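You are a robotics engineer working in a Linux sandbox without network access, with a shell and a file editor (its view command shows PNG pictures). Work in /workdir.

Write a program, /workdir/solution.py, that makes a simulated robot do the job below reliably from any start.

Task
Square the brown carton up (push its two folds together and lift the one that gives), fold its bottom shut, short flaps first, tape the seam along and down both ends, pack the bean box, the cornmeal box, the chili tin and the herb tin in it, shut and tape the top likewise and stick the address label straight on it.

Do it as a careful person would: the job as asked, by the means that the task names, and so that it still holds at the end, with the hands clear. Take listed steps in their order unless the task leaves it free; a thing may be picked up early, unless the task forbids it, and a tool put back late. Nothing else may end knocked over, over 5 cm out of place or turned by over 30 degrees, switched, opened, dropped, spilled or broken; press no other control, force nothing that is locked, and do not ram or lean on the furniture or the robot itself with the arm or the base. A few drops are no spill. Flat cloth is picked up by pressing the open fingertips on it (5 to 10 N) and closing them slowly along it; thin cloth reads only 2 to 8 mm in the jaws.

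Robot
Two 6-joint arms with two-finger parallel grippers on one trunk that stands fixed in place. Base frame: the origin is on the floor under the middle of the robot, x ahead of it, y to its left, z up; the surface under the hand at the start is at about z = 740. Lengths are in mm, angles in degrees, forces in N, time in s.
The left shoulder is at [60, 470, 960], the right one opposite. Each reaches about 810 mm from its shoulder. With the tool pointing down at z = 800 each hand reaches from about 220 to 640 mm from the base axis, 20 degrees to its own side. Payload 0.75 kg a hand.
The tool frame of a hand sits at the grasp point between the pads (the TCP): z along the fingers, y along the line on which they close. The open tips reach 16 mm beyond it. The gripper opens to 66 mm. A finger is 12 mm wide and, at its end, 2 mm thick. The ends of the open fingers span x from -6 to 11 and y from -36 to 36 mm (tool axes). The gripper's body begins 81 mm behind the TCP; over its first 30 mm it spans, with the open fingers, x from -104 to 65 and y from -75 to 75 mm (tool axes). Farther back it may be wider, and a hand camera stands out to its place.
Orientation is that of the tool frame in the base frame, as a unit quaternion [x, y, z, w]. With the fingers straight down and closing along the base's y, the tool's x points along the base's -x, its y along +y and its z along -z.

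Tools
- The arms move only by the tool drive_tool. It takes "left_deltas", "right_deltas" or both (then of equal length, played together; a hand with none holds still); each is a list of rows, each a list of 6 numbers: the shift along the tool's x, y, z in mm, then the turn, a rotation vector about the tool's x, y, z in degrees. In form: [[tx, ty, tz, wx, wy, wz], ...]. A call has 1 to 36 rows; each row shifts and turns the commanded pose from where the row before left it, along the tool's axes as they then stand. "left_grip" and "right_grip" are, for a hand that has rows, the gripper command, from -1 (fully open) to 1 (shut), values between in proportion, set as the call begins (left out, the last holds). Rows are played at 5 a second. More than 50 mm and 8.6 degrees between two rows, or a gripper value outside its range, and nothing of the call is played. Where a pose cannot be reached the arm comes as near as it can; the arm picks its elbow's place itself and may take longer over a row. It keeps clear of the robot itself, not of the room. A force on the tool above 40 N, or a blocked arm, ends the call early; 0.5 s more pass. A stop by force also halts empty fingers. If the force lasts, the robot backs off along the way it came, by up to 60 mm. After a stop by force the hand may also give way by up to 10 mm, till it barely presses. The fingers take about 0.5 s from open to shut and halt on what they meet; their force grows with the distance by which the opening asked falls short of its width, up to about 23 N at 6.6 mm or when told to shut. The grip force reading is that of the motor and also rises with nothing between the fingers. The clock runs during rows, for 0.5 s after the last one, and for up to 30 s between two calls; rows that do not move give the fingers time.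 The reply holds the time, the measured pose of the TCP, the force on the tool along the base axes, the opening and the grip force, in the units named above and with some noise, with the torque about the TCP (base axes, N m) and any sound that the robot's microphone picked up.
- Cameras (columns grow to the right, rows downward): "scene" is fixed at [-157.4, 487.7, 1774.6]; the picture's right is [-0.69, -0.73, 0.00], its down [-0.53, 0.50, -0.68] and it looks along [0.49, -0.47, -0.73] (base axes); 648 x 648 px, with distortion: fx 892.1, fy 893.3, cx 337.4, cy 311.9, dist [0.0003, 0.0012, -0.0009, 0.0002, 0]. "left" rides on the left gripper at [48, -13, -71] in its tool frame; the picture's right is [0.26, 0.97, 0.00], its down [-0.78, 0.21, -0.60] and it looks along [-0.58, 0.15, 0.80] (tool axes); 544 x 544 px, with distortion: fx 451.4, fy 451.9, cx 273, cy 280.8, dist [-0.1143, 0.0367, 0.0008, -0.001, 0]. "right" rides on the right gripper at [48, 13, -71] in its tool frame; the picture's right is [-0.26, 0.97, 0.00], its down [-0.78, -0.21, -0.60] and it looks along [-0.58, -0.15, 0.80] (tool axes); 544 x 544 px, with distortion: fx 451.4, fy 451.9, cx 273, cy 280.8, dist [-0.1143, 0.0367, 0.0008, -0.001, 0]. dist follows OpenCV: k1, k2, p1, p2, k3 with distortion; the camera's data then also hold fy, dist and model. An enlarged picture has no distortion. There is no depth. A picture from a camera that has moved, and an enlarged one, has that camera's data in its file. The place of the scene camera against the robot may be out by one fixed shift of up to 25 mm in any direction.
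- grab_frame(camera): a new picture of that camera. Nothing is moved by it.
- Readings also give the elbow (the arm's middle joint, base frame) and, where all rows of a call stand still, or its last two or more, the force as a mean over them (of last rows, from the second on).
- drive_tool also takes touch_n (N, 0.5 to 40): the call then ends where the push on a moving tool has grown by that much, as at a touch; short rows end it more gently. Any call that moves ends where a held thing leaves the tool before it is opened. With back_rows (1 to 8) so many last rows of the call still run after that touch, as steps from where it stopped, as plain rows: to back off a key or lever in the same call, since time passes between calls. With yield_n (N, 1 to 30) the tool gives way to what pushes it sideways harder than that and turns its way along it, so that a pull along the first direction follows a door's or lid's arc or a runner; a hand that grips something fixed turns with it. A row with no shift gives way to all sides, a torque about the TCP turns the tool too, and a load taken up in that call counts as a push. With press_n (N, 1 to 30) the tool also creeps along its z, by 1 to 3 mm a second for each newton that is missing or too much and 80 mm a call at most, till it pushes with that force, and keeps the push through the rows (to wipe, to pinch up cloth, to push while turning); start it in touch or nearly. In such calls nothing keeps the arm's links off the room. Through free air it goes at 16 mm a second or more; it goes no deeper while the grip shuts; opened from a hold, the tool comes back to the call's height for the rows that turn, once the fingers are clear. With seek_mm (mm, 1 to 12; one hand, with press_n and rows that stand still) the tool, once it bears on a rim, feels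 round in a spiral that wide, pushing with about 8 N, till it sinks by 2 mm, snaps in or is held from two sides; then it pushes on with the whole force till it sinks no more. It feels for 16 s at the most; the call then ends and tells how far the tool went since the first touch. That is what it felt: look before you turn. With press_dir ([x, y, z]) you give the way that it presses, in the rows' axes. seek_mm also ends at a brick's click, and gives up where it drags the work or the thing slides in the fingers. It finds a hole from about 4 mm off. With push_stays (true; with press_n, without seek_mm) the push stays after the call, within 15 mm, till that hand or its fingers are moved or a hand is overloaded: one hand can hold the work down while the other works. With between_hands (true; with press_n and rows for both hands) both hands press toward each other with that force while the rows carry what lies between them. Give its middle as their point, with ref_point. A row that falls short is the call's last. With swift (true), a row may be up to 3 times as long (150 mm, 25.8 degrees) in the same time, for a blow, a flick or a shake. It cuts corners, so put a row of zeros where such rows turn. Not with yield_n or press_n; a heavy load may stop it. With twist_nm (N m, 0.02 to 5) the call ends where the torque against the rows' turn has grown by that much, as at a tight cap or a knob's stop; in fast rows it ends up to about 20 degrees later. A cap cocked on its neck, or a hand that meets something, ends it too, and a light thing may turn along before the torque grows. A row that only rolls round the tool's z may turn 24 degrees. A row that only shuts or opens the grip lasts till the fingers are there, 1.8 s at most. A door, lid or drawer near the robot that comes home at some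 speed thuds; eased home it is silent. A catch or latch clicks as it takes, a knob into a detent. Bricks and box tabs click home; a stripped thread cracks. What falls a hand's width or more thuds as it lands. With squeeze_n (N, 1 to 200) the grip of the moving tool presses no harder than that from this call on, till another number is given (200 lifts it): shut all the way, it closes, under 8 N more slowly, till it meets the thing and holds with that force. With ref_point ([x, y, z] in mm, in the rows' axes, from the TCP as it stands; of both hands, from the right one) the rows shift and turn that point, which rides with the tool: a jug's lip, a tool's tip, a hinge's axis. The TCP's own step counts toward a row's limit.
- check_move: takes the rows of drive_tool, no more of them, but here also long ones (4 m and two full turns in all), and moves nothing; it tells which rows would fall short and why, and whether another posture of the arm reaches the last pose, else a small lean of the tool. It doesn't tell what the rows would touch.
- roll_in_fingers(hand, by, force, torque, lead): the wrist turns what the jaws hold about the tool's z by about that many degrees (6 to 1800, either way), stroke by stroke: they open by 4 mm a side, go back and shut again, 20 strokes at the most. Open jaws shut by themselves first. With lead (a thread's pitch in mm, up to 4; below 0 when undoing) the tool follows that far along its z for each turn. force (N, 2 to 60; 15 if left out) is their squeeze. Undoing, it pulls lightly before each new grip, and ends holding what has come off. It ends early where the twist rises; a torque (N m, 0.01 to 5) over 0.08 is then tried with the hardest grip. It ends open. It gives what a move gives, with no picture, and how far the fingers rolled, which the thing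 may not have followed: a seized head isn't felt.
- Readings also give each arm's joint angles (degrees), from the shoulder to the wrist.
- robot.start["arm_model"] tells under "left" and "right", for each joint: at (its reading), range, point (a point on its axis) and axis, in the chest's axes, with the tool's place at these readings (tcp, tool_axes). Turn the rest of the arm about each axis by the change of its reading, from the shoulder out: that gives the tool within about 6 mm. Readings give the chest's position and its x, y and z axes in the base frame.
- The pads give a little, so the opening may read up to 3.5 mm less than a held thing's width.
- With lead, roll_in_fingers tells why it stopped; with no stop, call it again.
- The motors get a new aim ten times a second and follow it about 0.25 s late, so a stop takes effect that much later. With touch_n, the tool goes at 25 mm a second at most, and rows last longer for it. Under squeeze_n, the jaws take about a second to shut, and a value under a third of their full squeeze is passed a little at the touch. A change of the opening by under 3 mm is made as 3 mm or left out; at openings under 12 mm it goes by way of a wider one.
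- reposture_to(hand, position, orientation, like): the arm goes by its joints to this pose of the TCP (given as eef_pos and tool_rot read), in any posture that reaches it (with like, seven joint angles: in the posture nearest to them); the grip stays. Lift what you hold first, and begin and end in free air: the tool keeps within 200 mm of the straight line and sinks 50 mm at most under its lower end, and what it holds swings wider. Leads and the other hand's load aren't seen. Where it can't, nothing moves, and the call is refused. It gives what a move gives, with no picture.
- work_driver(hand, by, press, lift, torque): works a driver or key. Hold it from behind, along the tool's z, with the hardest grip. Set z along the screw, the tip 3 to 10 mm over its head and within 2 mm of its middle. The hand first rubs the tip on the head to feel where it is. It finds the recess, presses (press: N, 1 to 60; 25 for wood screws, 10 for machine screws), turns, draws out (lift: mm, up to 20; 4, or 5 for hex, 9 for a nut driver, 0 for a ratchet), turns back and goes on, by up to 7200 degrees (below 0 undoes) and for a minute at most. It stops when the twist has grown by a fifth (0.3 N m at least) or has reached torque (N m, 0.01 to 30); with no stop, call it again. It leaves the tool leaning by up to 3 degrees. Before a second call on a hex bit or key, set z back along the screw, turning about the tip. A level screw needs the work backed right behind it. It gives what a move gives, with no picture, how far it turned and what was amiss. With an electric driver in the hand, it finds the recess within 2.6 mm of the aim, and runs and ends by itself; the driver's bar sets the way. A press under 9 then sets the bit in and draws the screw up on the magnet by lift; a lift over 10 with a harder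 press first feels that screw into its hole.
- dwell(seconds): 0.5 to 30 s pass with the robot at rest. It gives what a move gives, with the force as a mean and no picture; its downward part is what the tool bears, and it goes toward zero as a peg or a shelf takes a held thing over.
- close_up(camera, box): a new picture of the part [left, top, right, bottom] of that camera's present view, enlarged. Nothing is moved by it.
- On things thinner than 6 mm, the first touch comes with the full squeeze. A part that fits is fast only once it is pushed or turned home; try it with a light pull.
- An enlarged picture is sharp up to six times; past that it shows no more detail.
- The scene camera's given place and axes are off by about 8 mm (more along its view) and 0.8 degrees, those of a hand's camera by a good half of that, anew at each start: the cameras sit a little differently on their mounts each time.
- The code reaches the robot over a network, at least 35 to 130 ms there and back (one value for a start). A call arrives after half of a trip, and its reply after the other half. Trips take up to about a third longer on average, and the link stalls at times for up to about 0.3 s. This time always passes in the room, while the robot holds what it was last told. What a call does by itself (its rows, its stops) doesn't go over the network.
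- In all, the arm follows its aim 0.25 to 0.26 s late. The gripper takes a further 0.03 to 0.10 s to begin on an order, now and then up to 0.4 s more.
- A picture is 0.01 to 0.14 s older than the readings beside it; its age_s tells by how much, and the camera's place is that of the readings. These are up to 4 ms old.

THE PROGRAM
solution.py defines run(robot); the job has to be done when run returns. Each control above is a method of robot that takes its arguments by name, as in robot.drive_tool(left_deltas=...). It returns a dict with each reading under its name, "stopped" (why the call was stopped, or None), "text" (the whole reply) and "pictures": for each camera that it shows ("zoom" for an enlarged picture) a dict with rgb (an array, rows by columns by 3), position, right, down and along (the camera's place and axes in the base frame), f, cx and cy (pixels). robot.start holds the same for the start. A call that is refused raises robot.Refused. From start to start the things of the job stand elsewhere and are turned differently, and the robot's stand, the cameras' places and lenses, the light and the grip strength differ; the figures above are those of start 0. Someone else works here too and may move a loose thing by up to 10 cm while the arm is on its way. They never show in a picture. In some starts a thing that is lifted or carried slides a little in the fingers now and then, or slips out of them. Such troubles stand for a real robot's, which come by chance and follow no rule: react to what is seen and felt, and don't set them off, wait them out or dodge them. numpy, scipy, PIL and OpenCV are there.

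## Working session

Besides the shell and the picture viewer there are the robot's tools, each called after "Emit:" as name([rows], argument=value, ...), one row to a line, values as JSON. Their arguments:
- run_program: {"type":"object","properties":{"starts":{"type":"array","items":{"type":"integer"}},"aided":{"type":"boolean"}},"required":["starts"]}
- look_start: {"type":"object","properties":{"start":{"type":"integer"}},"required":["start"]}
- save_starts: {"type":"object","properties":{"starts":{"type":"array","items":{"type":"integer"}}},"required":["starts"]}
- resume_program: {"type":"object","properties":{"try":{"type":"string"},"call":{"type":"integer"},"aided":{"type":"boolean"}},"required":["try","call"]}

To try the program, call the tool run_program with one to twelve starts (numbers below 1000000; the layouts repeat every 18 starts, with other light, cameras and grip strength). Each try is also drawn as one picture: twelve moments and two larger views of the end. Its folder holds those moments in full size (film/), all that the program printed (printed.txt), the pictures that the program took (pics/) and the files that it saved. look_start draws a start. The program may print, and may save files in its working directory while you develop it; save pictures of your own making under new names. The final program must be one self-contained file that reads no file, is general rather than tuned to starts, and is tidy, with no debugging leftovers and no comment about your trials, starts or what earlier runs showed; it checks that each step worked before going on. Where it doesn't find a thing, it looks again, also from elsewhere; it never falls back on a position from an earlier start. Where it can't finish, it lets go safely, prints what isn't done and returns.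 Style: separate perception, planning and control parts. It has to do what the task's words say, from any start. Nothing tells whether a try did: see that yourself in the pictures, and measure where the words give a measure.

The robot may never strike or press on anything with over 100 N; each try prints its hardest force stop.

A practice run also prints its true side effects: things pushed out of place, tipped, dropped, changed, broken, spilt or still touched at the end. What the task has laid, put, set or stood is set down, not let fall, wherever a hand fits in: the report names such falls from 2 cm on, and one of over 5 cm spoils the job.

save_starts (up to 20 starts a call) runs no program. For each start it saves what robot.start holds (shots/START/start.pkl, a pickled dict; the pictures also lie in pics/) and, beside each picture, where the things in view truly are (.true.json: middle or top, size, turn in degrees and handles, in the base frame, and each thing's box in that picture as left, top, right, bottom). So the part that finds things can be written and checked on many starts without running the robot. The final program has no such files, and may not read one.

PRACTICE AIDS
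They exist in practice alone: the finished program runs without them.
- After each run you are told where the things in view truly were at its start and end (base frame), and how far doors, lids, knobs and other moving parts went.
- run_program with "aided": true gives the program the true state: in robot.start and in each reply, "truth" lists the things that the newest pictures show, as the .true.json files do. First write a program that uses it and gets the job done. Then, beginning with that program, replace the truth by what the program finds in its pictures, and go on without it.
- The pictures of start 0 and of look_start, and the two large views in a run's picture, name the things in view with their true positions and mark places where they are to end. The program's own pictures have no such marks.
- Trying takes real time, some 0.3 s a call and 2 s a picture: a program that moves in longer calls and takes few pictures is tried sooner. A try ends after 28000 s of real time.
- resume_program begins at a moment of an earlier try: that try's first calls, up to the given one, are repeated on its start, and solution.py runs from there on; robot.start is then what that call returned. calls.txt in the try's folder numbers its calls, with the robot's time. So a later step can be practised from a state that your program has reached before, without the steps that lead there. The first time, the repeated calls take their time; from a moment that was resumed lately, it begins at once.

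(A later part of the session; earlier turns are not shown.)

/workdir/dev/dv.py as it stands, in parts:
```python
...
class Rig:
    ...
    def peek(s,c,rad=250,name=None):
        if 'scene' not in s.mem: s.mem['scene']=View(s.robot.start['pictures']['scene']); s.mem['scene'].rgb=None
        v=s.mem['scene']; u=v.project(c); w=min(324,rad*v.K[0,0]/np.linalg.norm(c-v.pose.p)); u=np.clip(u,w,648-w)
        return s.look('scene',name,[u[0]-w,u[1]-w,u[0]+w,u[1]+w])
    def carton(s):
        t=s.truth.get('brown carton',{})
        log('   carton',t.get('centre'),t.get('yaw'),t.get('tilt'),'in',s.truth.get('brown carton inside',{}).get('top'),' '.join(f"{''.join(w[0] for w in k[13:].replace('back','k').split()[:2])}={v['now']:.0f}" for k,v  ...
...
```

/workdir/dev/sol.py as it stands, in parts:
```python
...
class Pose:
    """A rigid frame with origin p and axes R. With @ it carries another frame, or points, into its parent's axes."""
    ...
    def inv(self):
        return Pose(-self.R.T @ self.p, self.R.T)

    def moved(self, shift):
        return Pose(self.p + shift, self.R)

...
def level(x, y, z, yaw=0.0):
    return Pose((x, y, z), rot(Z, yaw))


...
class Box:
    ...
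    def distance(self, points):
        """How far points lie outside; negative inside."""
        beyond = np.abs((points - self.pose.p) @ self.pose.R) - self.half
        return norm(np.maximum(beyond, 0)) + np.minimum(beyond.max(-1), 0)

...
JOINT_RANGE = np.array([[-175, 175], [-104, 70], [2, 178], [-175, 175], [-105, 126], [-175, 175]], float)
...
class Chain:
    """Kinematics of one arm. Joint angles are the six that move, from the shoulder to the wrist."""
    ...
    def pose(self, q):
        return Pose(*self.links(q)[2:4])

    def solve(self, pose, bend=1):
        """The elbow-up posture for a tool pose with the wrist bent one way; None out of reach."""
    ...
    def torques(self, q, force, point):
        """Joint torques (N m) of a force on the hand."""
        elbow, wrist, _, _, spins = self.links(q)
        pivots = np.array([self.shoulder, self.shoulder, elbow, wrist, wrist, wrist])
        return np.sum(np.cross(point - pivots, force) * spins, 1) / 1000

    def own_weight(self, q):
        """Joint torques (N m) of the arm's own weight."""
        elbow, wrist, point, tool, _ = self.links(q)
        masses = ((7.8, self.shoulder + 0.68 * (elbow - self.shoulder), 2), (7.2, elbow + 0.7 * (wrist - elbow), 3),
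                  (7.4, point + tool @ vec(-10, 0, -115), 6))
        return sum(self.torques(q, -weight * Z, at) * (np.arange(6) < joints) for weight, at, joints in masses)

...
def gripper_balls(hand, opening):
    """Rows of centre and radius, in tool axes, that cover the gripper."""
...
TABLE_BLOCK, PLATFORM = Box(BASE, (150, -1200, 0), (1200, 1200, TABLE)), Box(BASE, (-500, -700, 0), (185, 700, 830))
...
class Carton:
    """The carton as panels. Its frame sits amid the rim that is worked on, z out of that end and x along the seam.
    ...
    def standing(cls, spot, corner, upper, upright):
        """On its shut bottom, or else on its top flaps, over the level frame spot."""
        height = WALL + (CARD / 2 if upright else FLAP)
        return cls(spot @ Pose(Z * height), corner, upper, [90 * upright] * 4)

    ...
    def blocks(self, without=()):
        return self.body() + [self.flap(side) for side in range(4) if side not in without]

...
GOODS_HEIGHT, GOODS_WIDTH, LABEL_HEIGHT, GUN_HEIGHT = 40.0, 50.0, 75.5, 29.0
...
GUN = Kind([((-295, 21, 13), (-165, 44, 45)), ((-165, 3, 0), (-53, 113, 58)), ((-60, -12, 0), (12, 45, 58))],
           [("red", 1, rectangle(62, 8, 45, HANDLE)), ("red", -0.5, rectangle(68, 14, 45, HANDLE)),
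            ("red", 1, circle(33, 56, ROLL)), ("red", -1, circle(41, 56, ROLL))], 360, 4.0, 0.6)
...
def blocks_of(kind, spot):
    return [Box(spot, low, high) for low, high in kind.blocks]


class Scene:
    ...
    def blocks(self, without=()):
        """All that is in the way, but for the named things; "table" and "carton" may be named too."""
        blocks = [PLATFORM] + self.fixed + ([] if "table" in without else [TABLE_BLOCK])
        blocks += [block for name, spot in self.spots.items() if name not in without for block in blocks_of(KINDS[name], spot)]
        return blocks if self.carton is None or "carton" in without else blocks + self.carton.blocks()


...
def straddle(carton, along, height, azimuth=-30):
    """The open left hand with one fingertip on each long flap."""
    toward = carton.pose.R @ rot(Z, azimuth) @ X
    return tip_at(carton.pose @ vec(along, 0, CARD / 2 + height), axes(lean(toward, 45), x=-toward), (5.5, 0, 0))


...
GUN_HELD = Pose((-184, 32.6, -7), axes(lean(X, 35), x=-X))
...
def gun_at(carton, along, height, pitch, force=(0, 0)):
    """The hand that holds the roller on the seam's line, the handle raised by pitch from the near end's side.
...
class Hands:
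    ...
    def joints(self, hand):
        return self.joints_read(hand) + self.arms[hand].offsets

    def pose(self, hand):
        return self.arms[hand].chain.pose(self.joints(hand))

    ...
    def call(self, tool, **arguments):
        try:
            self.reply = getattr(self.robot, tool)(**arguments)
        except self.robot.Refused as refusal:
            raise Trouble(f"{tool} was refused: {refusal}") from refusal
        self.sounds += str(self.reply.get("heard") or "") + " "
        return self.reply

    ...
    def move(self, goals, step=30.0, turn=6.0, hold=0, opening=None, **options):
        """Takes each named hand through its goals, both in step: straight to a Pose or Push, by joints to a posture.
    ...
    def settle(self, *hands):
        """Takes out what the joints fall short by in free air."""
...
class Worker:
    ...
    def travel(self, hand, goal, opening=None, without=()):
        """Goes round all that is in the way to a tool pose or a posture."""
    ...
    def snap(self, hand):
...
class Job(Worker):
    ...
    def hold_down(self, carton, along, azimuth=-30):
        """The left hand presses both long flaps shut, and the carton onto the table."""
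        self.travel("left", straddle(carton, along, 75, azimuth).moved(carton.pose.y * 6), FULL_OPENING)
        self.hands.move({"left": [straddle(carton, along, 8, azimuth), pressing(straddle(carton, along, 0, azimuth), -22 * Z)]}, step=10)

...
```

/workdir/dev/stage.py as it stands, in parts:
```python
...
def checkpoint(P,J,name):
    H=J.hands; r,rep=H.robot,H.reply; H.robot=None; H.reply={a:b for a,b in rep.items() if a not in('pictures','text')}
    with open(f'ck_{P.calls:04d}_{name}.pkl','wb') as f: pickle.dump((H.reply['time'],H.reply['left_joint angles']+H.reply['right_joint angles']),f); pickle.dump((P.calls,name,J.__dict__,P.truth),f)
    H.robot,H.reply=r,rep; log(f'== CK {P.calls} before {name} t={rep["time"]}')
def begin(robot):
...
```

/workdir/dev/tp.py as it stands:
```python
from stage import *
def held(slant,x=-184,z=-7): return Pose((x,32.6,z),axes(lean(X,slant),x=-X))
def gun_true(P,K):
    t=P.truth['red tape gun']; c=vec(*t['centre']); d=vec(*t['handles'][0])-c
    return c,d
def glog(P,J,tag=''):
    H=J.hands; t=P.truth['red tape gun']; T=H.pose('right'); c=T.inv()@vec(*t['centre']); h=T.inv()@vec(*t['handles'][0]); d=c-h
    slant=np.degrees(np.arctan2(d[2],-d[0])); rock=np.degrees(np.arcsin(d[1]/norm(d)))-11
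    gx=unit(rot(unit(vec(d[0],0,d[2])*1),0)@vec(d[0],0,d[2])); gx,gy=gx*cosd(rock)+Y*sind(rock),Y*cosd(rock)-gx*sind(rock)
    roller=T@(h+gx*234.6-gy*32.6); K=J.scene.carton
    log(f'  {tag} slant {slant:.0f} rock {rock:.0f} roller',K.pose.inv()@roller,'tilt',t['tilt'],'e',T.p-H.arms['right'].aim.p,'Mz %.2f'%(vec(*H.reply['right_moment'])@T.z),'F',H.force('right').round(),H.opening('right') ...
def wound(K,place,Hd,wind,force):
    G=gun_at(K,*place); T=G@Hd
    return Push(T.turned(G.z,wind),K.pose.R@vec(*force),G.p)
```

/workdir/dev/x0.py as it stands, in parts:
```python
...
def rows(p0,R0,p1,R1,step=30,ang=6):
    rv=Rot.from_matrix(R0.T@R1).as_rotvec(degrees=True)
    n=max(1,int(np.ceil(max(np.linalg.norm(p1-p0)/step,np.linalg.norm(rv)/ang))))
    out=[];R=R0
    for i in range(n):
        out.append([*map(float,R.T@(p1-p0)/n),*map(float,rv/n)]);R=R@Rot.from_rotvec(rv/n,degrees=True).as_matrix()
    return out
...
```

```bash
cd /workdir
cat > dev/exp.py <<'E'
from tp import *
def run(robot):
    P,J,n=begin(robot); P.quiet=True
    H=J.hands; K=J.scene.carton; H.sounds=''
    def go(*pl,step=5):
        H.move({'right':[gun_at(K,*p) for p in pl]},step=step,turn=2,hold=1); P.peek(K.pose.p+Z*60+X*pl[-1][0]*.7,260); glog(P,J,str(pl[-1]))
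    J.travel('right',gun_at(K,160,-56,88).pose); H.settle('right')
    go((140,-56,88)); go((125.5,-56,88,(-6.5,0)))
    for z in(-42,-28,-14,-2): go((125.5,z,87,(-6.5,0)))
    go((134,0,86),(134,36,80),(88,36,76),step=10); go((88,22,76)); go((88,14,76,(0,-10)))
    P.quiet=True; J.hands.call('dwell',seconds=0.5); checkpoint(P,J,'top')
    for x in(100,80,60,40,20,0,-15): go((x,14,76,(0,-10)))
    P.carton()
    J.hands.call('dwell',seconds=0.5); checkpoint(P,J,'top2')
E
./build; cat solution.py
```

```text
import sys, shutil, traceback
sys.path.insert(0,'/workdir/dev')
def run(robot):
    shutil.copy('/workdir/dev/exp.py','exp_used.txt'); shutil.copy('/workdir/dev/sol.py','sol_used.txt')
    import exp
    try: exp.run(robot)
    except Exception: exp.log(traceback.format_exc()[-900:])
```

Emit:
resume_program(try="079_start9", call=234, aided=true)

```text
start 9: the program ran to its end; ended at 530 s after 37 calls; force stops 0; side effects: parcel back bottom is still touched; parcel front bottom is still touched; parcel gun is still touched; picture: runs/081_start9/film.png
truly, at the start (base frame, mm): brown carton middle [389.0, -235.0, 742.0], turned -118.0 degrees; bean box middle [282.0, -37.0, 760.0], turned -14.0 degrees; brown carton inside top [350.0, -214.0, 818.0], turned -118.0 degrees; cornmeal box middle [427.0, -15.0, 760.0], turned 56.0 degrees; chili tin middle [262.0, 57.0, 760.0], turned 108.0 degrees; herb tin middle [442.0, 104.0, 760.0], turned -178.0 degrees; address label middle [570.0, 36.0, 815.0], turned -102.0 degrees; brown carton left bottom flap middle [331.0, -164.0, 748.0], turned to 0.0 degrees (shut 90.0, open 0.0); brown carton front bottom flap middle [311.0, -193.0, 742.0], turned to 0.0 degrees (shut 90.0,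 open 0.0); brown carton left wall middle [406.0, -204.0, 748.0], turned to 2.0 degrees (shut 90.0, open 0.0); brown carton back bottom flap middle [240.0, -325.0, 751.0], turned to 0.0 degrees (shut 90.0, open 0.0); brown carton back wall middle [318.0, -367.0, 751.0], turned to 178.0 degrees (shut 90.0, open 0.0); brown carton right bottom flap middle [227.0, -358.0, 744.0], turned to -0.0 degrees (shut 90.0, open 0.0); brown carton left top flap middle [481.0, -244.0, 748.0], turned to 0.0 degrees (shut 90.0, open 0.0); brown carton front top flap middle [468.0, -277.0, 742.0], turned to 0.0 degrees (shut 90.0, open 0.0); brown carton right wall middle [302.0, -398.0, 744.0], turned to 2.0 degrees (shut 90.0, open 0.0)
truly, at the end (base frame, mm): brown carton middle [381.0, -25.0, 866.0], turned 174.0 degrees; bean box middle [338.0, 183.0, 760.0], turned 0.0 degrees; brown carton inside top [373.0, -101.0, 911.0], turned 174.0 degrees; cornmeal box middle [515.0, 203.0, 760.0], turned 60.0 degrees; chili tin middle [262.0, 57.0, 760.0], turned 108.0 degrees; herb tin middle [609.0, 172.0, 760.0], turned -178.0 degrees; address label middle [570.0, 36.0, 815.0], turned -102.0 degrees; brown carton right bottom flap middle [297.0, -95.0, 913.0], turned to 90.4 degrees (shut 90.0, open 0.0); brown carton back bottom flap middle [363.0, -139.0, 917.0], turned to 90.3 degrees (shut 90.0, open 0.0); red tape gun middle [377.0, -107.0, 1080.0], turned -6.0 degrees; brown carton front bottom flap middle [377.0, -63.0, 917.0], turned to 90.4 degrees (shut 90.0, open 0.0); brown carton right wall middle [259.0, -90.0, 866.0], turned to 87.6 degrees (shut 90.0, open 0.0); brown carton back wall middle [360.0, -177.0, 866.0], turned to 92.4 degrees (shut 90.0, open 0.0);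 brown carton left bottom flap middle [444.0, -107.0, 913.0], turned to 90.3 degrees (shut 90.0, open 0.0); brown carton right top flap middle [259.0, -90.0, 781.0], turned to 0.0 degrees (shut 90.0, open 0.0); brown carton front top flap middle [381.0, -24.0, 778.0], turned to -0.3 degrees (shut 90.0, open 0.0)
truly, parts that move: brown carton left bottom flap turns from 90 (shut) to 0 (open) degrees: 0 at the start, 0 to 90.3 on the way, 90.3 at the end; brown carton front bottom flap turns from 90 (shut) to 0 (open) degrees: 0 at the start, 0 to 90.4 on the way, 90.4 at the end; brown carton left wall turns from 90 (shut) to 0 (open) degrees: 2 at the start, 2 to 87.6 on the way, 87.6 at the end; brown carton back bottom flap turns from 90 (shut) to 0 (open) degrees: 0 at the start, -1.4 to 90.4 on the way, 90.3 at the end; brown carton back wall turns from 90 (shut) to 0 (open) degrees: 178 at the start, 92.4 to 178 on the way, 92.4 at the end; brown carton right bottom flap turns from 90 (shut) to 0 (open) degrees: -0 at the start, -0 to 96.2 on the way, 90.4 at the end; brown carton left top flap turns from 90 (shut) to 0 (open) degrees: 0 at the start, 0 to 0 on the way, 0 at the end; brown carton front top flap turns from 90 (shut) to 0 (open) degrees: 0 at the start, -1 to 7.8 on the way, -0.3 at the end
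```

```bash
cd /workdir && N=60 W=190 ./last 4 400
```

```text
/workdir/runs/081_start9
resumed (np.float64(0.19999999999999574), '/workdir/runs/079_start9/ck_0234_tape.pkl')
  (140, -56, 88) slant 35 rock -1 roller [135.2  -5.9 -62.4] tilt 89 e [ 2.1  0.7 -7.5] Mz 0.10 F [ 8.  4. -4.] 21.8 [] [374.0, -101.0]
  (125.5, -56, 88, (-6.5, 0)) slant 35 rock 8 roller [120.9  -2.6 -63.6] tilt 89 e [ 1.9  1.6 -7.1] Mz -1.07 F [14.  3. -5.] 23.1 [] [373.0, -101.0]
  (125.5, -42, 87, (-6.5, 0)) slant 35 rock 9 roller [123.8  -3.2 -51.4] tilt 88 e [  2.6   0.  -10.2] Mz -0.90 F [ 8. -1. -7.] 23.2 [] [373.0, -101.0]
  (125.5, -28, 87, (-6.5, 0)) slant 35 rock 9 roller [122.5  -4.9 -39.2] tilt 88 e [  2.1   0.7 -10.2] Mz -0.84 F [ 6. -1. -8.] 23.2 ['rip'] [373.0, -101.0]
  (125.5, -14, 87, (-6.5, 0)) slant 35 rock 8 roller [122.2  -1.3 -25.2] tilt 88 e [  2.    2.4 -10.8] Mz -0.95 F [ 6. -1. -7.] 23.2 ['rip'] [373.0, -101.0]
  (125.5, -2, 87, (-6.5, 0)) slant 35 rock 9 roller [123.2  -2.5 -14.4] tilt 88 e [  1.5   2.8 -12.3] Mz -0.87 F [ 7. -1. -7.] 23.2 ['rip'] [373.0, -101.0]
  (88, 36, 76) slant 37 rock 3 roller [97.3  3.5 28.5] tilt 91 e [ 2.1  3.3 -6.3] Mz 0.21 F [ 6.  2. -2.] 21.8 [] [373.0, -101.0]
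  (88, 22, 76) slant 37 rock 3 roller [96.3  3.2 16.5] tilt 91 e [ 1.   3.1 -4.1] Mz 0.15 F [ 4.  3. -1.] 21.8 [] [373.0, -101.0]
  (88, 14, 76, (0, -10)) slant 37 rock 3 roller [97.4  4.2 14.9] tilt 91 e [0.8 2.9 1.3] Mz -0.28 F [ 3.  3. 11.] 21.8 ['rip'] [373.0, -101.0]
== CK 256 before top t=515.7
  (100, 14, 76, (0, -10)) slant 35 rock 1 roller [95.3  4.6 14.2] tilt 90 e [-4.3  7.5  1.9] Mz 0.13 F [-4. -2.  8.] 21.8 [] [373.0, -101.0]
  (80, 14, 76, (0, -10)) slant 35 rock 1 roller [89.9 -5.5 14. ] tilt 90 e [ 4.4 -1.3  0.9] Mz -0.27 F [4. 2. 9.] 21.8 ['rip'] [373.0, -101.0]
  (60, 14, 76, (0, -10)) slant 35 rock 1 roller [69.8 -5.2 14. ] tilt 90 e [ 5.3 -1.4  1.2] Mz -0.34 F [5. 2. 9.] 21.8 ['rip'] [373.0, -101.0]
  (40, 14, 76, (0, -10)) slant 35 rock 2 roller [52.1 -7.6 14.3] tilt 90 e [ 5.5 -2.1 -0.1] Mz -0.31 F [5. 1. 9.] 21.8 ['rip'] [373.0, -101.0]
  (20, 14, 76, (0, -10)) slant 36 rock 1 roller [31.6 -5.  14. ] tilt 90 e [ 7.  -1.7  0.4] Mz -0.29 F [4. 1. 8.] 21.8 ['rip'] [373.0, -101.0]
  (0, 14, 76, (0, -10)) slant 35 rock 1 roller [11.6 -6.6 14. ] tilt 90 e [ 6.2 -2.3  0.6] Mz -0.35 F [6. 1. 8.] 21.8 ['rip'] [373.0, -101.0]
  (-15, 14, 76, (0, -10)) slant 36 rock 2 roller [-3.3 -6.  14.3] tilt 90 e [ 5.2 -1.8  0.2] Mz -0.30 F [3. 1. 9.] 21.8 ['rip'] [373.0, -101.0]
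   carton [381.0, -25.0, 866.0] 174.0 90 in [373.0, -101.0, 911.0] kb=90 kt=2 kw=92 fb=90 ft=-0 lb=90 lt=0 lw=88 rb=90 rt=0 rw=88
== CK 271 before top2 t=530.0
```

View /workdir/pics/a.jpg

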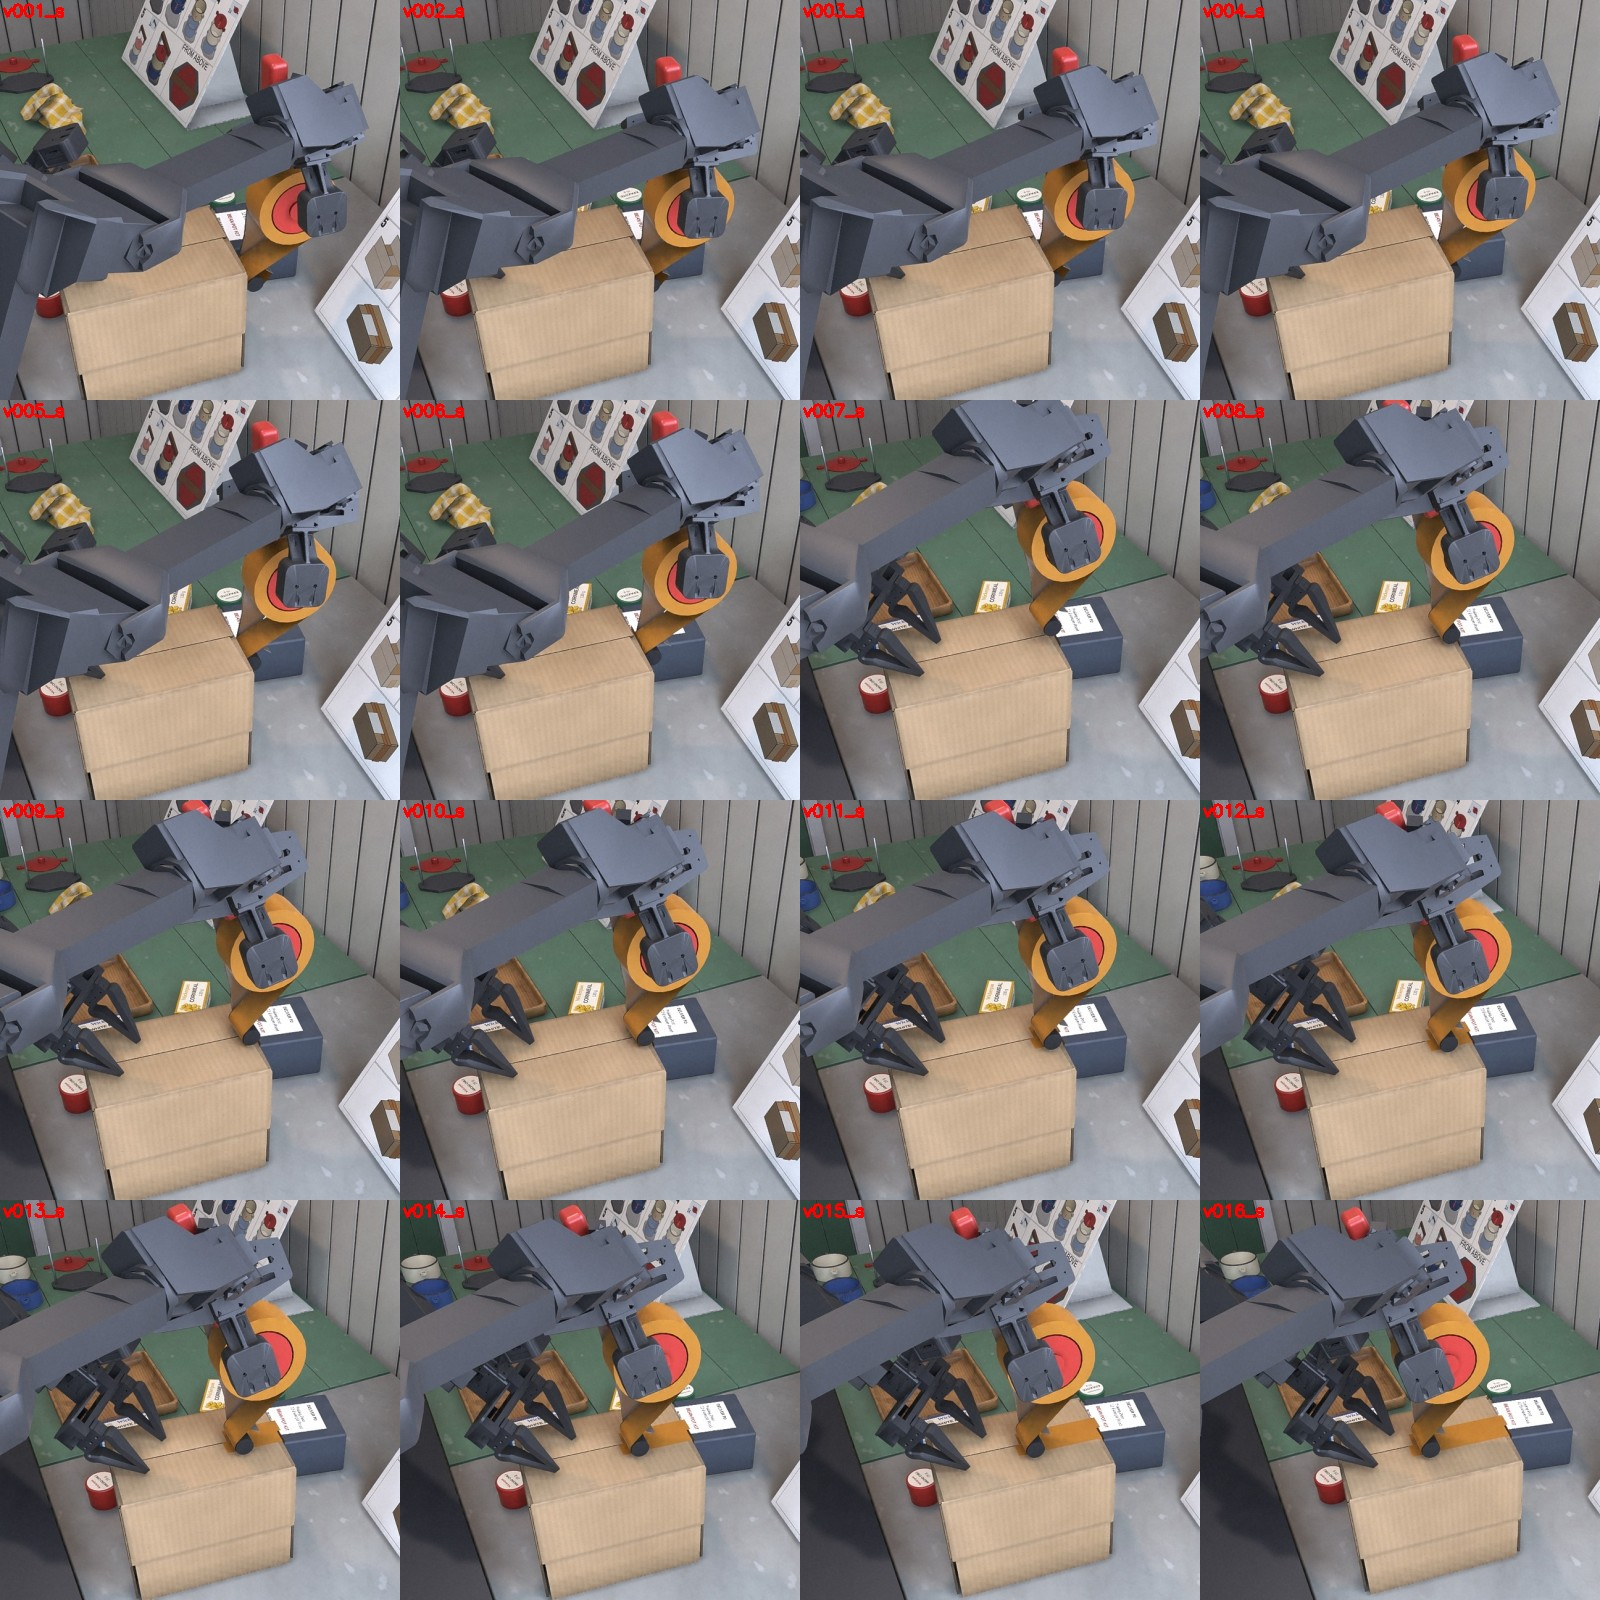

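```bash
cd /workdir
cat > dev/exp.py <<'E'
from tp import *
def run(robot):
    P,J,n=begin(robot); P.quiet=True
    H=J.hands; K=J.scene.carton; H.sounds=''
    def see(t,x): P.peek(K.pose.p+Z*40+X*x*.7,260); glog(P,J,t)
    def go(*pl,step=5):
        H.move({'right':[gun_at(K,*p) for p in pl]},step=step,turn=2,hold=1); see(str(pl[-1]),pl[-1][0])
    H.move({'left':[straddle(K,-55,30),straddle(K,-55,70).moved(K.pose.y*150)]})
    for x in(-35,-55,-75,-95,-112): go((x,14,76,(0,-10)))
    J.hold_down(K,55,-60); see('held',-50); log(H.joints('right'),H.joints('left'))
    go((-112,30,76))
    P.quiet=True; J.hands.call('dwell',seconds=0.5); checkpoint(P,J,'near')
    a=H.arms['right']; q=a.chain.solve(gun_at(K,-145,22,23).pose,-1); log(a.q,q)
    for s in np.linspace(0,1,6):
        G=K.pose.inv()@a.chain.pose(a.q+s*(q-a.q))@GUN_HELD.inv(); log('   ',G.p,G.z)
    H.move({'right':q},step=10,turn=4); see('flipped',-130); log(H.joints('right'))
    H.settle('right'); go((-145,-6,23)); go((-125.5,-6,23,(7,0)))
    for z in(-16,-26,-36,-46,-56): go((-125.5,z,23,(7,0)))
    go((-145,-56,23)); P.carton()
    J.hands.call('dwell',seconds=0.5); checkpoint(P,J,'snap')
E
```

```text
(no output)
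```

Emit:
resume_program(try="081_start9", call=271, aided=true)

```text
start 9: the program ran to its end; ended at 578 s after 36 calls; force stops 0; side effects: parcel back bottom is still touched; parcel front bottom is still touched; parcel gun is still touched; picture: runs/082_start9/film.png
truly, at the start (base frame, mm): brown carton middle [389.0, -235.0, 742.0], turned -118.0 degrees; bean box middle [282.0, -37.0, 760.0], turned -14.0 degrees; brown carton inside top [350.0, -214.0, 818.0], turned -118.0 degrees; cornmeal box middle [427.0, -15.0, 760.0], turned 56.0 degrees; chili tin middle [262.0, 57.0, 760.0], turned 108.0 degrees; herb tin middle [442.0, 104.0, 760.0], turned -178.0 degrees; address label middle [570.0, 36.0, 815.0], turned -102.0 degrees; brown carton left bottom flap middle [331.0, -164.0, 748.0], turned to 0.0 degrees (shut 90.0, open 0.0); brown carton front bottom flap middle [311.0, -193.0, 742.0], turned to 0.0 degrees (shut 90.0, open 0.0); brown carton left wall middle [406.0, -204.0, 748.0], turned to 2.0 degrees (shut 90.0, open 0.0); brown carton back bottom flap middle [240.0, -325.0, 751.0], turned to 0.0 degrees (shut 90.0, open 0.0); brown carton back wall middle [318.0, -367.0, 751.0], turned to 178.0 degrees (shut 90.0, open 0.0); brown carton right bottom flap middle [227.0, -358.0, 744.0], turned to -0.0 degrees (shut 90.0, open 0.0); brown carton left top flap middle [481.0, -244.0, 748.0], turned to 0.0 degrees (shut 90.0, open 0.0); brown carton front top flap middle [468.0, -277.0, 742.0], turned to 0.0 degrees (shut 90.0, open 0.0); brown carton right wall middle [302.0, -398.0, 744.0], turned to 2.0 degrees (shut 90.0, open 0.0)
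truly, at the end (base frame, mm): brown carton middle [381.0, -26.0, 866.0], turned 175.0 degrees; bean box middle [338.0, 183.0, 760.0], turned 0.0 degrees; brown carton inside top [374.0, -102.0, 911.0], turned 175.0 degrees; cornmeal box middle [515.0, 203.0, 760.0], turned 60.0 degrees; chili tin middle [262.0, 57.0, 760.0], turned 108.0 degrees; herb tin middle [609.0, 172.0, 760.0], turned -178.0 degrees; address label middle [570.0, 36.0, 815.0], turned -102.0 degrees; brown carton left bottom flap middle [445.0, -107.0, 913.0], turned to 90.3 degrees (shut 90.0, open 0.0); brown carton front bottom flap middle [378.0, -64.0, 917.0], turned to 90.3 degrees (shut 90.0, open 0.0); brown carton back bottom flap middle [364.0, -140.0, 917.0], turned to 90.3 degrees (shut 90.0, open 0.0); red tape gun middle [113.0, -90.0, 958.0], turned -17.0 degrees; brown carton left wall middle [482.0, -113.0, 866.0], turned to 87.6 degrees (shut 90.0, open 0.0); brown carton back wall middle [361.0, -178.0, 866.0], turned to 92.4 degrees (shut 90.0, open 0.0); brown carton right bottom flap middle [298.0, -96.0, 913.0], turned to 90.3 degrees (shut 90.0, open 0.0); brown carton left top flap middle [482.0, -113.0, 781.0], turned to 0.0 degrees (shut 90.0, open 0.0); brown carton right wall middle [260.0, -91.0, 866.0], turned to 87.6 degrees (shut 90.0, open 0.0)
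truly, parts that move: brown carton left bottom flap turns from 90 (shut) to 0 (open) degrees: 0 at the start, 0 to 90.3 on the way, 90.3 at the end; brown carton front bottom flap turns from 90 (shut) to 0 (open) degrees: 0 at the start, 0 to 90.4 on the way, 90.3 at the end; brown carton left wall turns from 90 (shut) to 0 (open) degrees: 2 at the start, 2 to 87.6 on the way, 87.6 at the end; brown carton back bottom flap turns from 90 (shut) to 0 (open) degrees: 0 at the start, 0 to 90.4 on the way, 90.3 at the end; brown carton back wall turns from 90 (shut) to 0 (open) degrees: 178 at the start, 92.4 to 178 on the way, 92.4 at the end; brown carton right bottom flap turns from 90 (shut) to 0 (open) degrees: -0 at the start, -0 to 90.4 on the way, 90.3 at the end; brown carton left top flap turns from 90 (shut) to 0 (open) degrees: 0 at the start, 0 to 0 on the way, 0 at the end; brown carton front top flap turns from 90 (shut) to 0 (open) degrees: 0 at the start, 0 to 0 on the way, 0 at the end
```

```bash
cd /workdir && N=60 W=190 ./last 4 400
```

```text
/workdir/runs/082_start9
resumed (np.float64(0.0), '/workdir/runs/081_start9/ck_0271_top2.pkl')
  (-35, 14, 76, (0, -10)) slant 35 rock 1 roller [-24.7  -5.3  14. ] tilt 90 e [ 5.1 -1.1  1. ] Mz -0.27 F [4. 1. 8.] 21.8 ['rip'] [374.0, -99.0]
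  (-55, 14, 76, (0, -10)) slant 35 rock 2 roller [-43.4  -6.2  14.5] tilt 90 e [ 3.8 -2.5  0.2] Mz -0.33 F [3. 1. 8.] 21.8 ['rip'] [374.0, -99.0]
  (-75, 14, 76, (0, -10)) slant 35 rock 1 roller [-66.   -4.2  14. ] tilt 90 e [5.  0.1 0.5] Mz -0.28 F [3. 1. 7.] 21.8 ['rip'] [374.0, -99.0]
  (-95, 14, 76, (0, -10)) slant 35 rock 2 roller [-82.9  -3.9  14.3] tilt 90 e [5.7 0.2 0.1] Mz -0.27 F [3. 1. 8.] 21.8 ['rip'] [374.0, -99.0]
  (-112, 14, 76, (0, -10)) slant 35 rock 2 roller [-103.3   -3.2   14. ] tilt 90 e [ 4.4  1.6 -0.2] Mz -0.24 F [3. 2. 8.] 21.8 ['rip'] [373.0, -99.0]
  held slant 32 rock -2 roller [-124.3  -16.7    9.7] tilt 86 e [-0.8  1.7 -5.5] Mz 0.00 F [0. 1. 3.] 21.8 [] [374.0, -103.0]
[ 58.3 -15.7 113.3  26.9  30.7 130.2] [ 55.   42.   61.2  14.5  32.3 -19.6]
  (-112, 30, 76) slant 33 rock -2 roller [-122.5  -11.6   27.6] tilt 88 e [-1.4  3.7 -3.8] Mz 0.13 F [-0.  0. -6.] 21.8 [] [374.0, -103.0]
== CK 288 before near t=553.2
[ 57.9 -16.5 110.1  25.3  33.9 131.5] [113.   -4.5 130.7  83.8 -59.6  52.2]
    [-110.2   -0.2   30.1] [ 0. -1.  0.]
    [-143.7   85.3   38.9] [ 0.1 -1.  -0.2]
    [-166.7  129.    43.9] [ 0.2 -0.9 -0.3]
    [-171.5  127.5   36.9] [ 0.2 -0.9 -0.3]
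    [-160.7   81.6   24.3] [ 0.1 -1.  -0.2]
    [-142.7   -0.5   25.6] [ 0. -1.  0.]
  flipped slant 32 rock -2 roller [-148.   -15.5   21.3] tilt 89 e [ 0.4  0.  -0.5] Mz 0.27 F [ 1.  1. -3.] 21.8 ['snap'] [374.0, -103.0]
[112.8  -4.7 131.1  83.3 -59.1  52.7]
  (-145, -6, 23) slant 33 rock -1 roller [-148.6  -10.9   -4.3] tilt 89 e [-1.3  2.2  0.4] Mz 0.26 F [ 0.  1. -3.] 21.8 [] [374.0, -103.0]
  (-125.5, -6, 23, (7, 0)) slant 33 rock -2 roller [-101.2  -21.7   14.1] tilt 85 e [15.4 -2.1 -1.7] Mz 0.28 F [-1.  4. -6.] 21.8 ['rip'] [374.0, -103.0]
  (-125.5, -16, 23, (7, 0)) slant 33 rock -2 roller [-99.4 -19.3  12.6] tilt 86 e [15.4  0.1  4.6] Mz -0.18 F [-1.  1.  1.] 21.8 [] [374.0, -102.0]
  (-125.5, -26, 23, (7, 0)) slant 31 rock 0 roller [-97.9 -20.8  13. ] tilt 85 e [15.3  0.   6.8] Mz -0.42 F [-1.  0.  3.] 21.8 [] [374.0, -102.0]
  (-125.5, -36, 23, (7, 0)) slant 30 rock 3 roller [-95.5 -23.9  12.8] tilt 85 e [15.2  1.   8.1] Mz -0.65 F [-1.  1.  4.] 22.0 [] [374.0, -102.0]
  (-125.5, -46, 23, (7, 0)) slant 29 rock 5 roller [-91.8 -28.6  12.8] tilt 83 e [16.3  0.4  8. ] Mz -0.73 F [0. 0. 3.] 22.4 [] [374.0, -102.0]
  (-125.5, -56, 23, (7, 0)) slant 28 rock 8 roller [-90.1 -28.8  14.1] tilt 81 e [15.3  0.6  8.4] Mz -0.88 F [0. 1. 5.] 23.0 [] [374.0, -102.0]
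  (-145, -56, 23) slant 24 rock -8 roller [-162.7  -41.6  -71.4] tilt 91 e [0.6 1.  0.4] Mz 0.26 F [ 2. -1. -2.] 22.1 [] [374.0, -102.0]
   carton [381.0, -26.0, 866.0] 175.0 90 in [374.0, -102.0, 911.0] kb=90 kt=2 kw=92 fb=90 ft=-0 lb=90 lt=0 lw=88 rb=90 rt=0 rw=88
== CK 307 before snap t=577.6
```

View /workdir/pics/a.jpg

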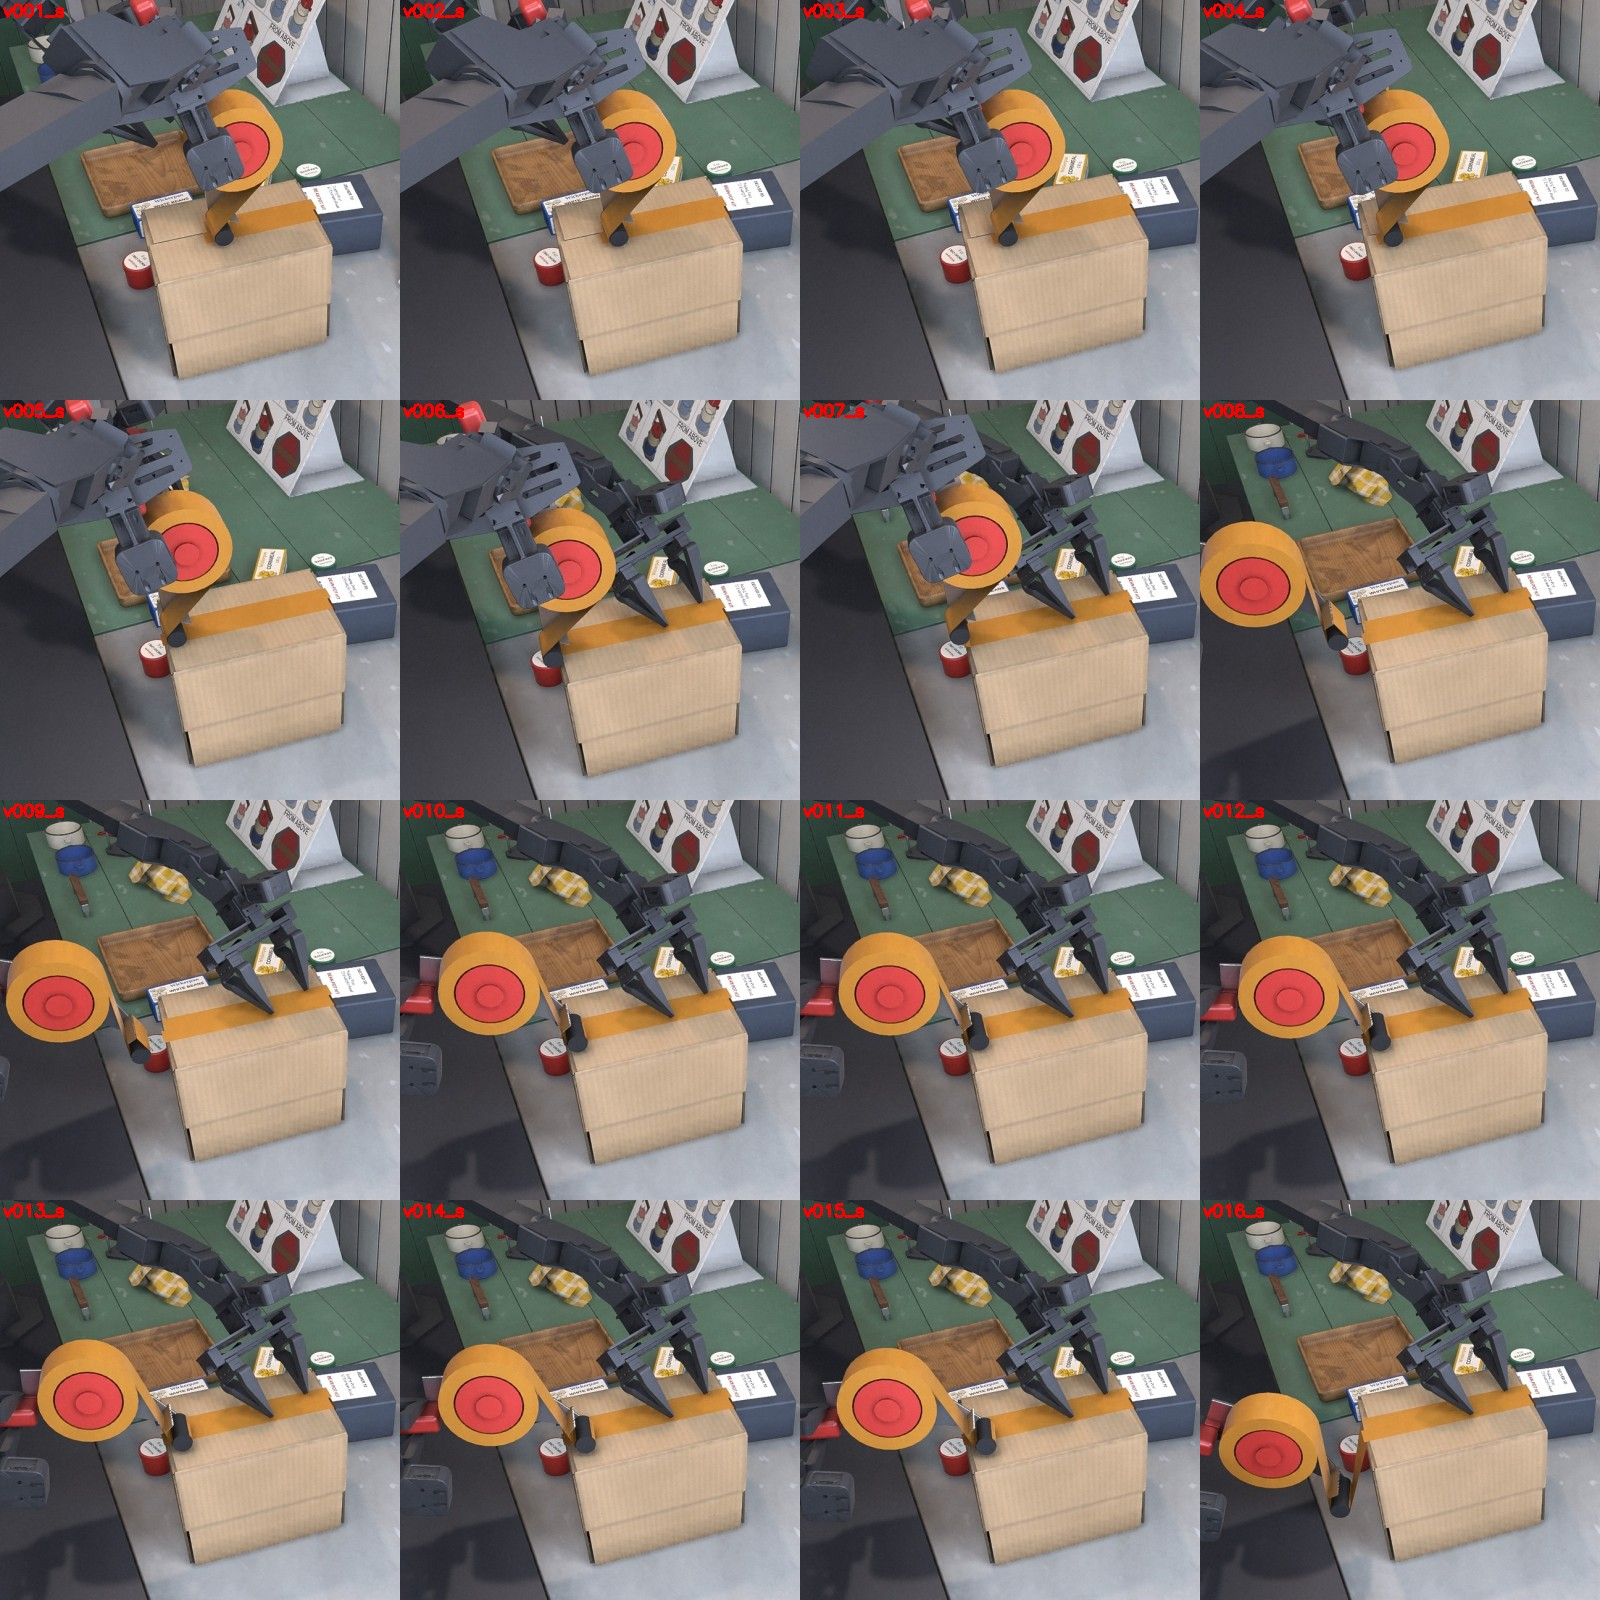

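```bash
cd /workdir
./py - <<'E'
import re
p='parts/20_arm.py'; s=open(p).read()
s=s.replace('''    def own_weight(self, q):''','''    def turn_over(self, first, last, point):
        """Postures from one bend of the wrist to the other that keep a point of the tool on a straight line."""
        ends, postures = [self.pose(q) @ point for q in (first, last)], [first]
        for share in np.linspace(0, 1, 13)[1:]:
            q = postures[-1] + (last - first) / 12
            for _ in range(4):
                now = self.pose(q) @ point
                slopes = 1000 * np.array([self.torques(q, way, now)[:3] for way in (X, Y, Z)])
                q[:3] += np.degrees(np.linalg.solve(slopes, ends[0] + share * (ends[1] - ends[0]) - now))
            postures.append(q)
        return postures[1:]

    def own_weight(self, q):''')
open(p,'w').write(s)
E
./build; ./py - <<'E'
from sol import *
np.set_printoptions(precision=1,suppress=True,linewidth=200)
c=Chain('right'); pt=GUN_HELD.inv().p
for x,y,yaw in((374,-101,-5),(385,-115,-5),(395,-115,-2),(395,-160,-8),(395,-160,-2)):
  for up in(False,True):
    K=Carton.standing(level(x,y,740,yaw),90,[90]*4,up)
    a=c.solve(gun_at(K,-125,32,76).pose); b=c.solve(gun_at(K,-145,22,23).pose,-1)
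    W=c.turn_over(a,b,pt); G=[K.pose.inv()@c.pose(q)@GUN_HELD.inv() for q in W]
    dev=max(np.degrees(np.arccos(-g.z[1])) for g in G)
    balls=np.r_[gripper_balls('right',22),np.vstack([k.balls() for k in blocks_of(GUN,GUN_HELD.inv()@Pose(-Z*GUN_HEIGHT))])]
    low=c.solve(gun_at(K,-125.5,-56,23,(7,0)).pose,-1)
    out=[]
    for qs in(W,[c.solve(gun_at(K,-140,-56,23).pose,-1)]):
        C,r=c.balls(np.array(qs),balls); out+=[round((PLATFORM.distance(C)-r).min()),round(min((k.distance(C)-r).min() for k in K.blocks()))]
    print(x,y,yaw,up,a,b,low,'dev',round(dev),'slack',round(min(min((q-JOINT_RANGE[:,0]).min(),(JOINT_RANGE[:,1]-q).min()) for q in W+[low])),out)
E
```

```text
374 -101 -5 False [ 59.2 -17.9 111.2  24.5  34.  132.6] [113.   -5.8 132.5  83.  -59.   52.9] [109.2   5.6 139.4  69.5 -60.8  66.9] dev 18 slack 31 [107, 17, 37, -1]
374 -101 -5 True [ 59.2 -15.2 123.2  39.3  21.4 116. ] [113.    5.9 137.4  73.8 -62.4  71.6] [109.2  21.3 140.   62.2 -67.5  83.5] dev 10 slack 32 [40, 18, -15, -1]
385 -115 -5 False [ 55.5 -19.  112.2  28.9  35.7 126.9] [111.9  -8.9 135.9  82.1 -58.2  53.3] [107.9   3.2 142.8  67.6 -60.5  68.4] dev 18 slack 30 [111, 17, 40, -1]
385 -115 -5 True [ 55.5 -16.3 124.2  44.3  23.8 109.3] [111.9   3.5 141.   72.2 -62.1  73. ] [107.9  20.1 143.5  60.1 -68.2  85.8] dev 9 slack 31 [42, 18, -13, -1]
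395 -115 -2 False [ 51.2 -18.4 111.7  36.5  39.6 116.8] [110.  -13.8 140.8  78.8 -54.3  54.1] [105.3  -0.3 147.8  61.5 -58.3  71.5] dev 15 slack 30 [115, 18, 45, -1]
395 -115 -2 True [ 51.2 -15.7 123.7  51.5  29.   98.7] [110.   -0.3 146.3  66.9 -60.   75.8] [105.3  18.4 148.5  53.3 -68.9  89.7] dev 7 slack 30 [46, 18, -5, -1]
395 -160 -8 False [ 50.  -24.1 116.4  31.1  37.8 124. ] [113.1 -13.1 140.1  84.8 -61.5  52.9] [108.7  -0.2 147.6  70.6 -63.   69.1] dev 21 slack 24 [115, 17, 45, -1]
395 -160 -8 True [ 50.  -21.6 128.7  46.   26.1 106.5] [113.1   0.3 145.6  75.3 -64.8  73.7] [108.7  18.5 148.3  62.9 -70.7  88.4] dev 11 slack 25 [46, 18, -5, -1]
395 -160 -2 False [ 44.1 -24.8 116.9  41.4  45.  109.7] [114.8 -22.5 148.1  82.9 -57.9  51.8] [109.2  -7.  156.2  64.4 -60.9  72.2] dev 19 slack 21 [115, 18, 45, -1]
395 -160 -2 True [ 44.1 -22.3 129.3  54.7  35.   92.5] [114.8  -6.8 154.5  70.6 -63.1  76.4] [109.2  16.2 157.   55.4 -73.1  94.7] dev 10 slack 21 [46, 18, -5, -1]
```

```bash
cd /workdir && cat dev/t_sites.py; cat dev/data.py | head -40; ls runs | tail -20; ls shots
```

```text
from data import *
import sys,time
def draw(sc,room,moves):
    im=np.full((560,1300,3),255,np.uint8); px=lambda p:(int(520-p[1]),int(760-p[0]))
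    for p in sc.bare: cv2.circle(im,px(p),2,(200,230,200),-1)
    def box(b,c,t=1): cv2.polylines(im,[cv2.convexHull(np.array([px(p) for p in b.corners()]))],True,c,t)
    for b in room: box(b,(255,200,120))
    for b in sc.blocks(['table'])[1:]: box(b,(0,0,0),2)
    for n,a,b in moves: box(blocks_of(GOODS[n],a)[0],(0,0,255)); cv2.line(im,px(a.p),px(b.p),(0,0,255))
    return cv2.resize(im,None,fx=.5,fy=.5,interpolation=cv2.INTER_AREA)
class Virt(Job):
    def __init__(s,sc): s.scene=sc; s.arms={h:Arm(h) for h in HANDS}; s.moves=[]
    def park(s,*h): pass
    def pick(s,h,n,g): pass
    def set_down(s,h,n,g,p): print('   ',n,h,p.p[:2].round(),round(p.yaw),'slant',round(np.degrees(np.arccos(-g.z[2])))); s.moves.append((n,s.scene.spots[n],p)); s.scene.spots[n]=p
if __name__=='__main__':
  ims=[]
  for s in sys.argv[1:]:
    J=Virt(pickle.load(open(f'/tmp/scene{s}.pkl','rb'))); t=time.time()
    try: J.make_room()
    except Trouble as e: print(e)
    si=J.sites; S=J.spaces([*GOODS,'flat carton','table'])
    print(s,[(v.p[:2].round().tolist(),round(v.yaw)) for v in si],round(rate_squaring(S,si.flat,si.tube)),round(rate_station(S,si.station)),round(time.time()-t,1))
    ims.append(draw(J.scene,working_room(si,J.scene.spots['flat carton']),J.moves))
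  while len(ims)%2: ims.append(ims[0]*0)
  cv2.imwrite('pics/a.jpg',np.vstack([np.hstack(ims[i:i+2]) for i in range(0,len(ims),2)]))
"""load saved views of a run"""
from sol import *
import pickle,glob
np.set_printoptions(precision=2,suppress=True,linewidth=200)
def load(run,pat='v*.pkl'):
    V=[]
    for f in sorted(glob.glob(f'/workdir/runs/{run}/{pat}')):
        d=pickle.load(open(f,'rb')); h=d['cam']; r=d['r']
        v=View(d['pic'],h,np.delete(vec(*r[h+'_joint angles']),2),r[h+'_opening']); v.truth={t['name']:t for t in d['truth'] or []}; v.cal=d['cal']; v.name=f.split('/')[-1][:-4]; v.r=r; V.append(v)
    return V
def truth(V):
    T={}
    for v in V: T.update(v.truth)
    return T
def survey(s):
    """calibrated survey views of run 072"""
    V=load(f'072_start{s}'); cal,pts,cnt=pickle.load(open(f'/tmp/cal{s}.pkl','rb'))
    dz=np.median(pts[abs(pts[:,2]-781)<9,2])-780; pts=pts-Z*dz
    for h in HANDS:
        cast=np.median([np.median(v.chroma()[v.open>0],0) for v in V if v.hand==h],0)
        for v in V:
            if v.hand==h: v.cast=cast; v.place(Chain(h).pose(v.joints+cal[h][0]).moved(-Z*dz),cal[h][1])
    return V,truth(V),pts,dz
069_start11
070_start11
071_start11
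072_start11
072_start12
072_start13
072_start5
072_start7
072_start9
073_start9
074_start9
075_start9
076_start9
077_start9
078_start9
079_start9
080_start9
081_start9
082_start9
scene_9.pkl
0
1
10
11
12
13
14
15
16
17
2
3
4
5
6
7
8
9
```

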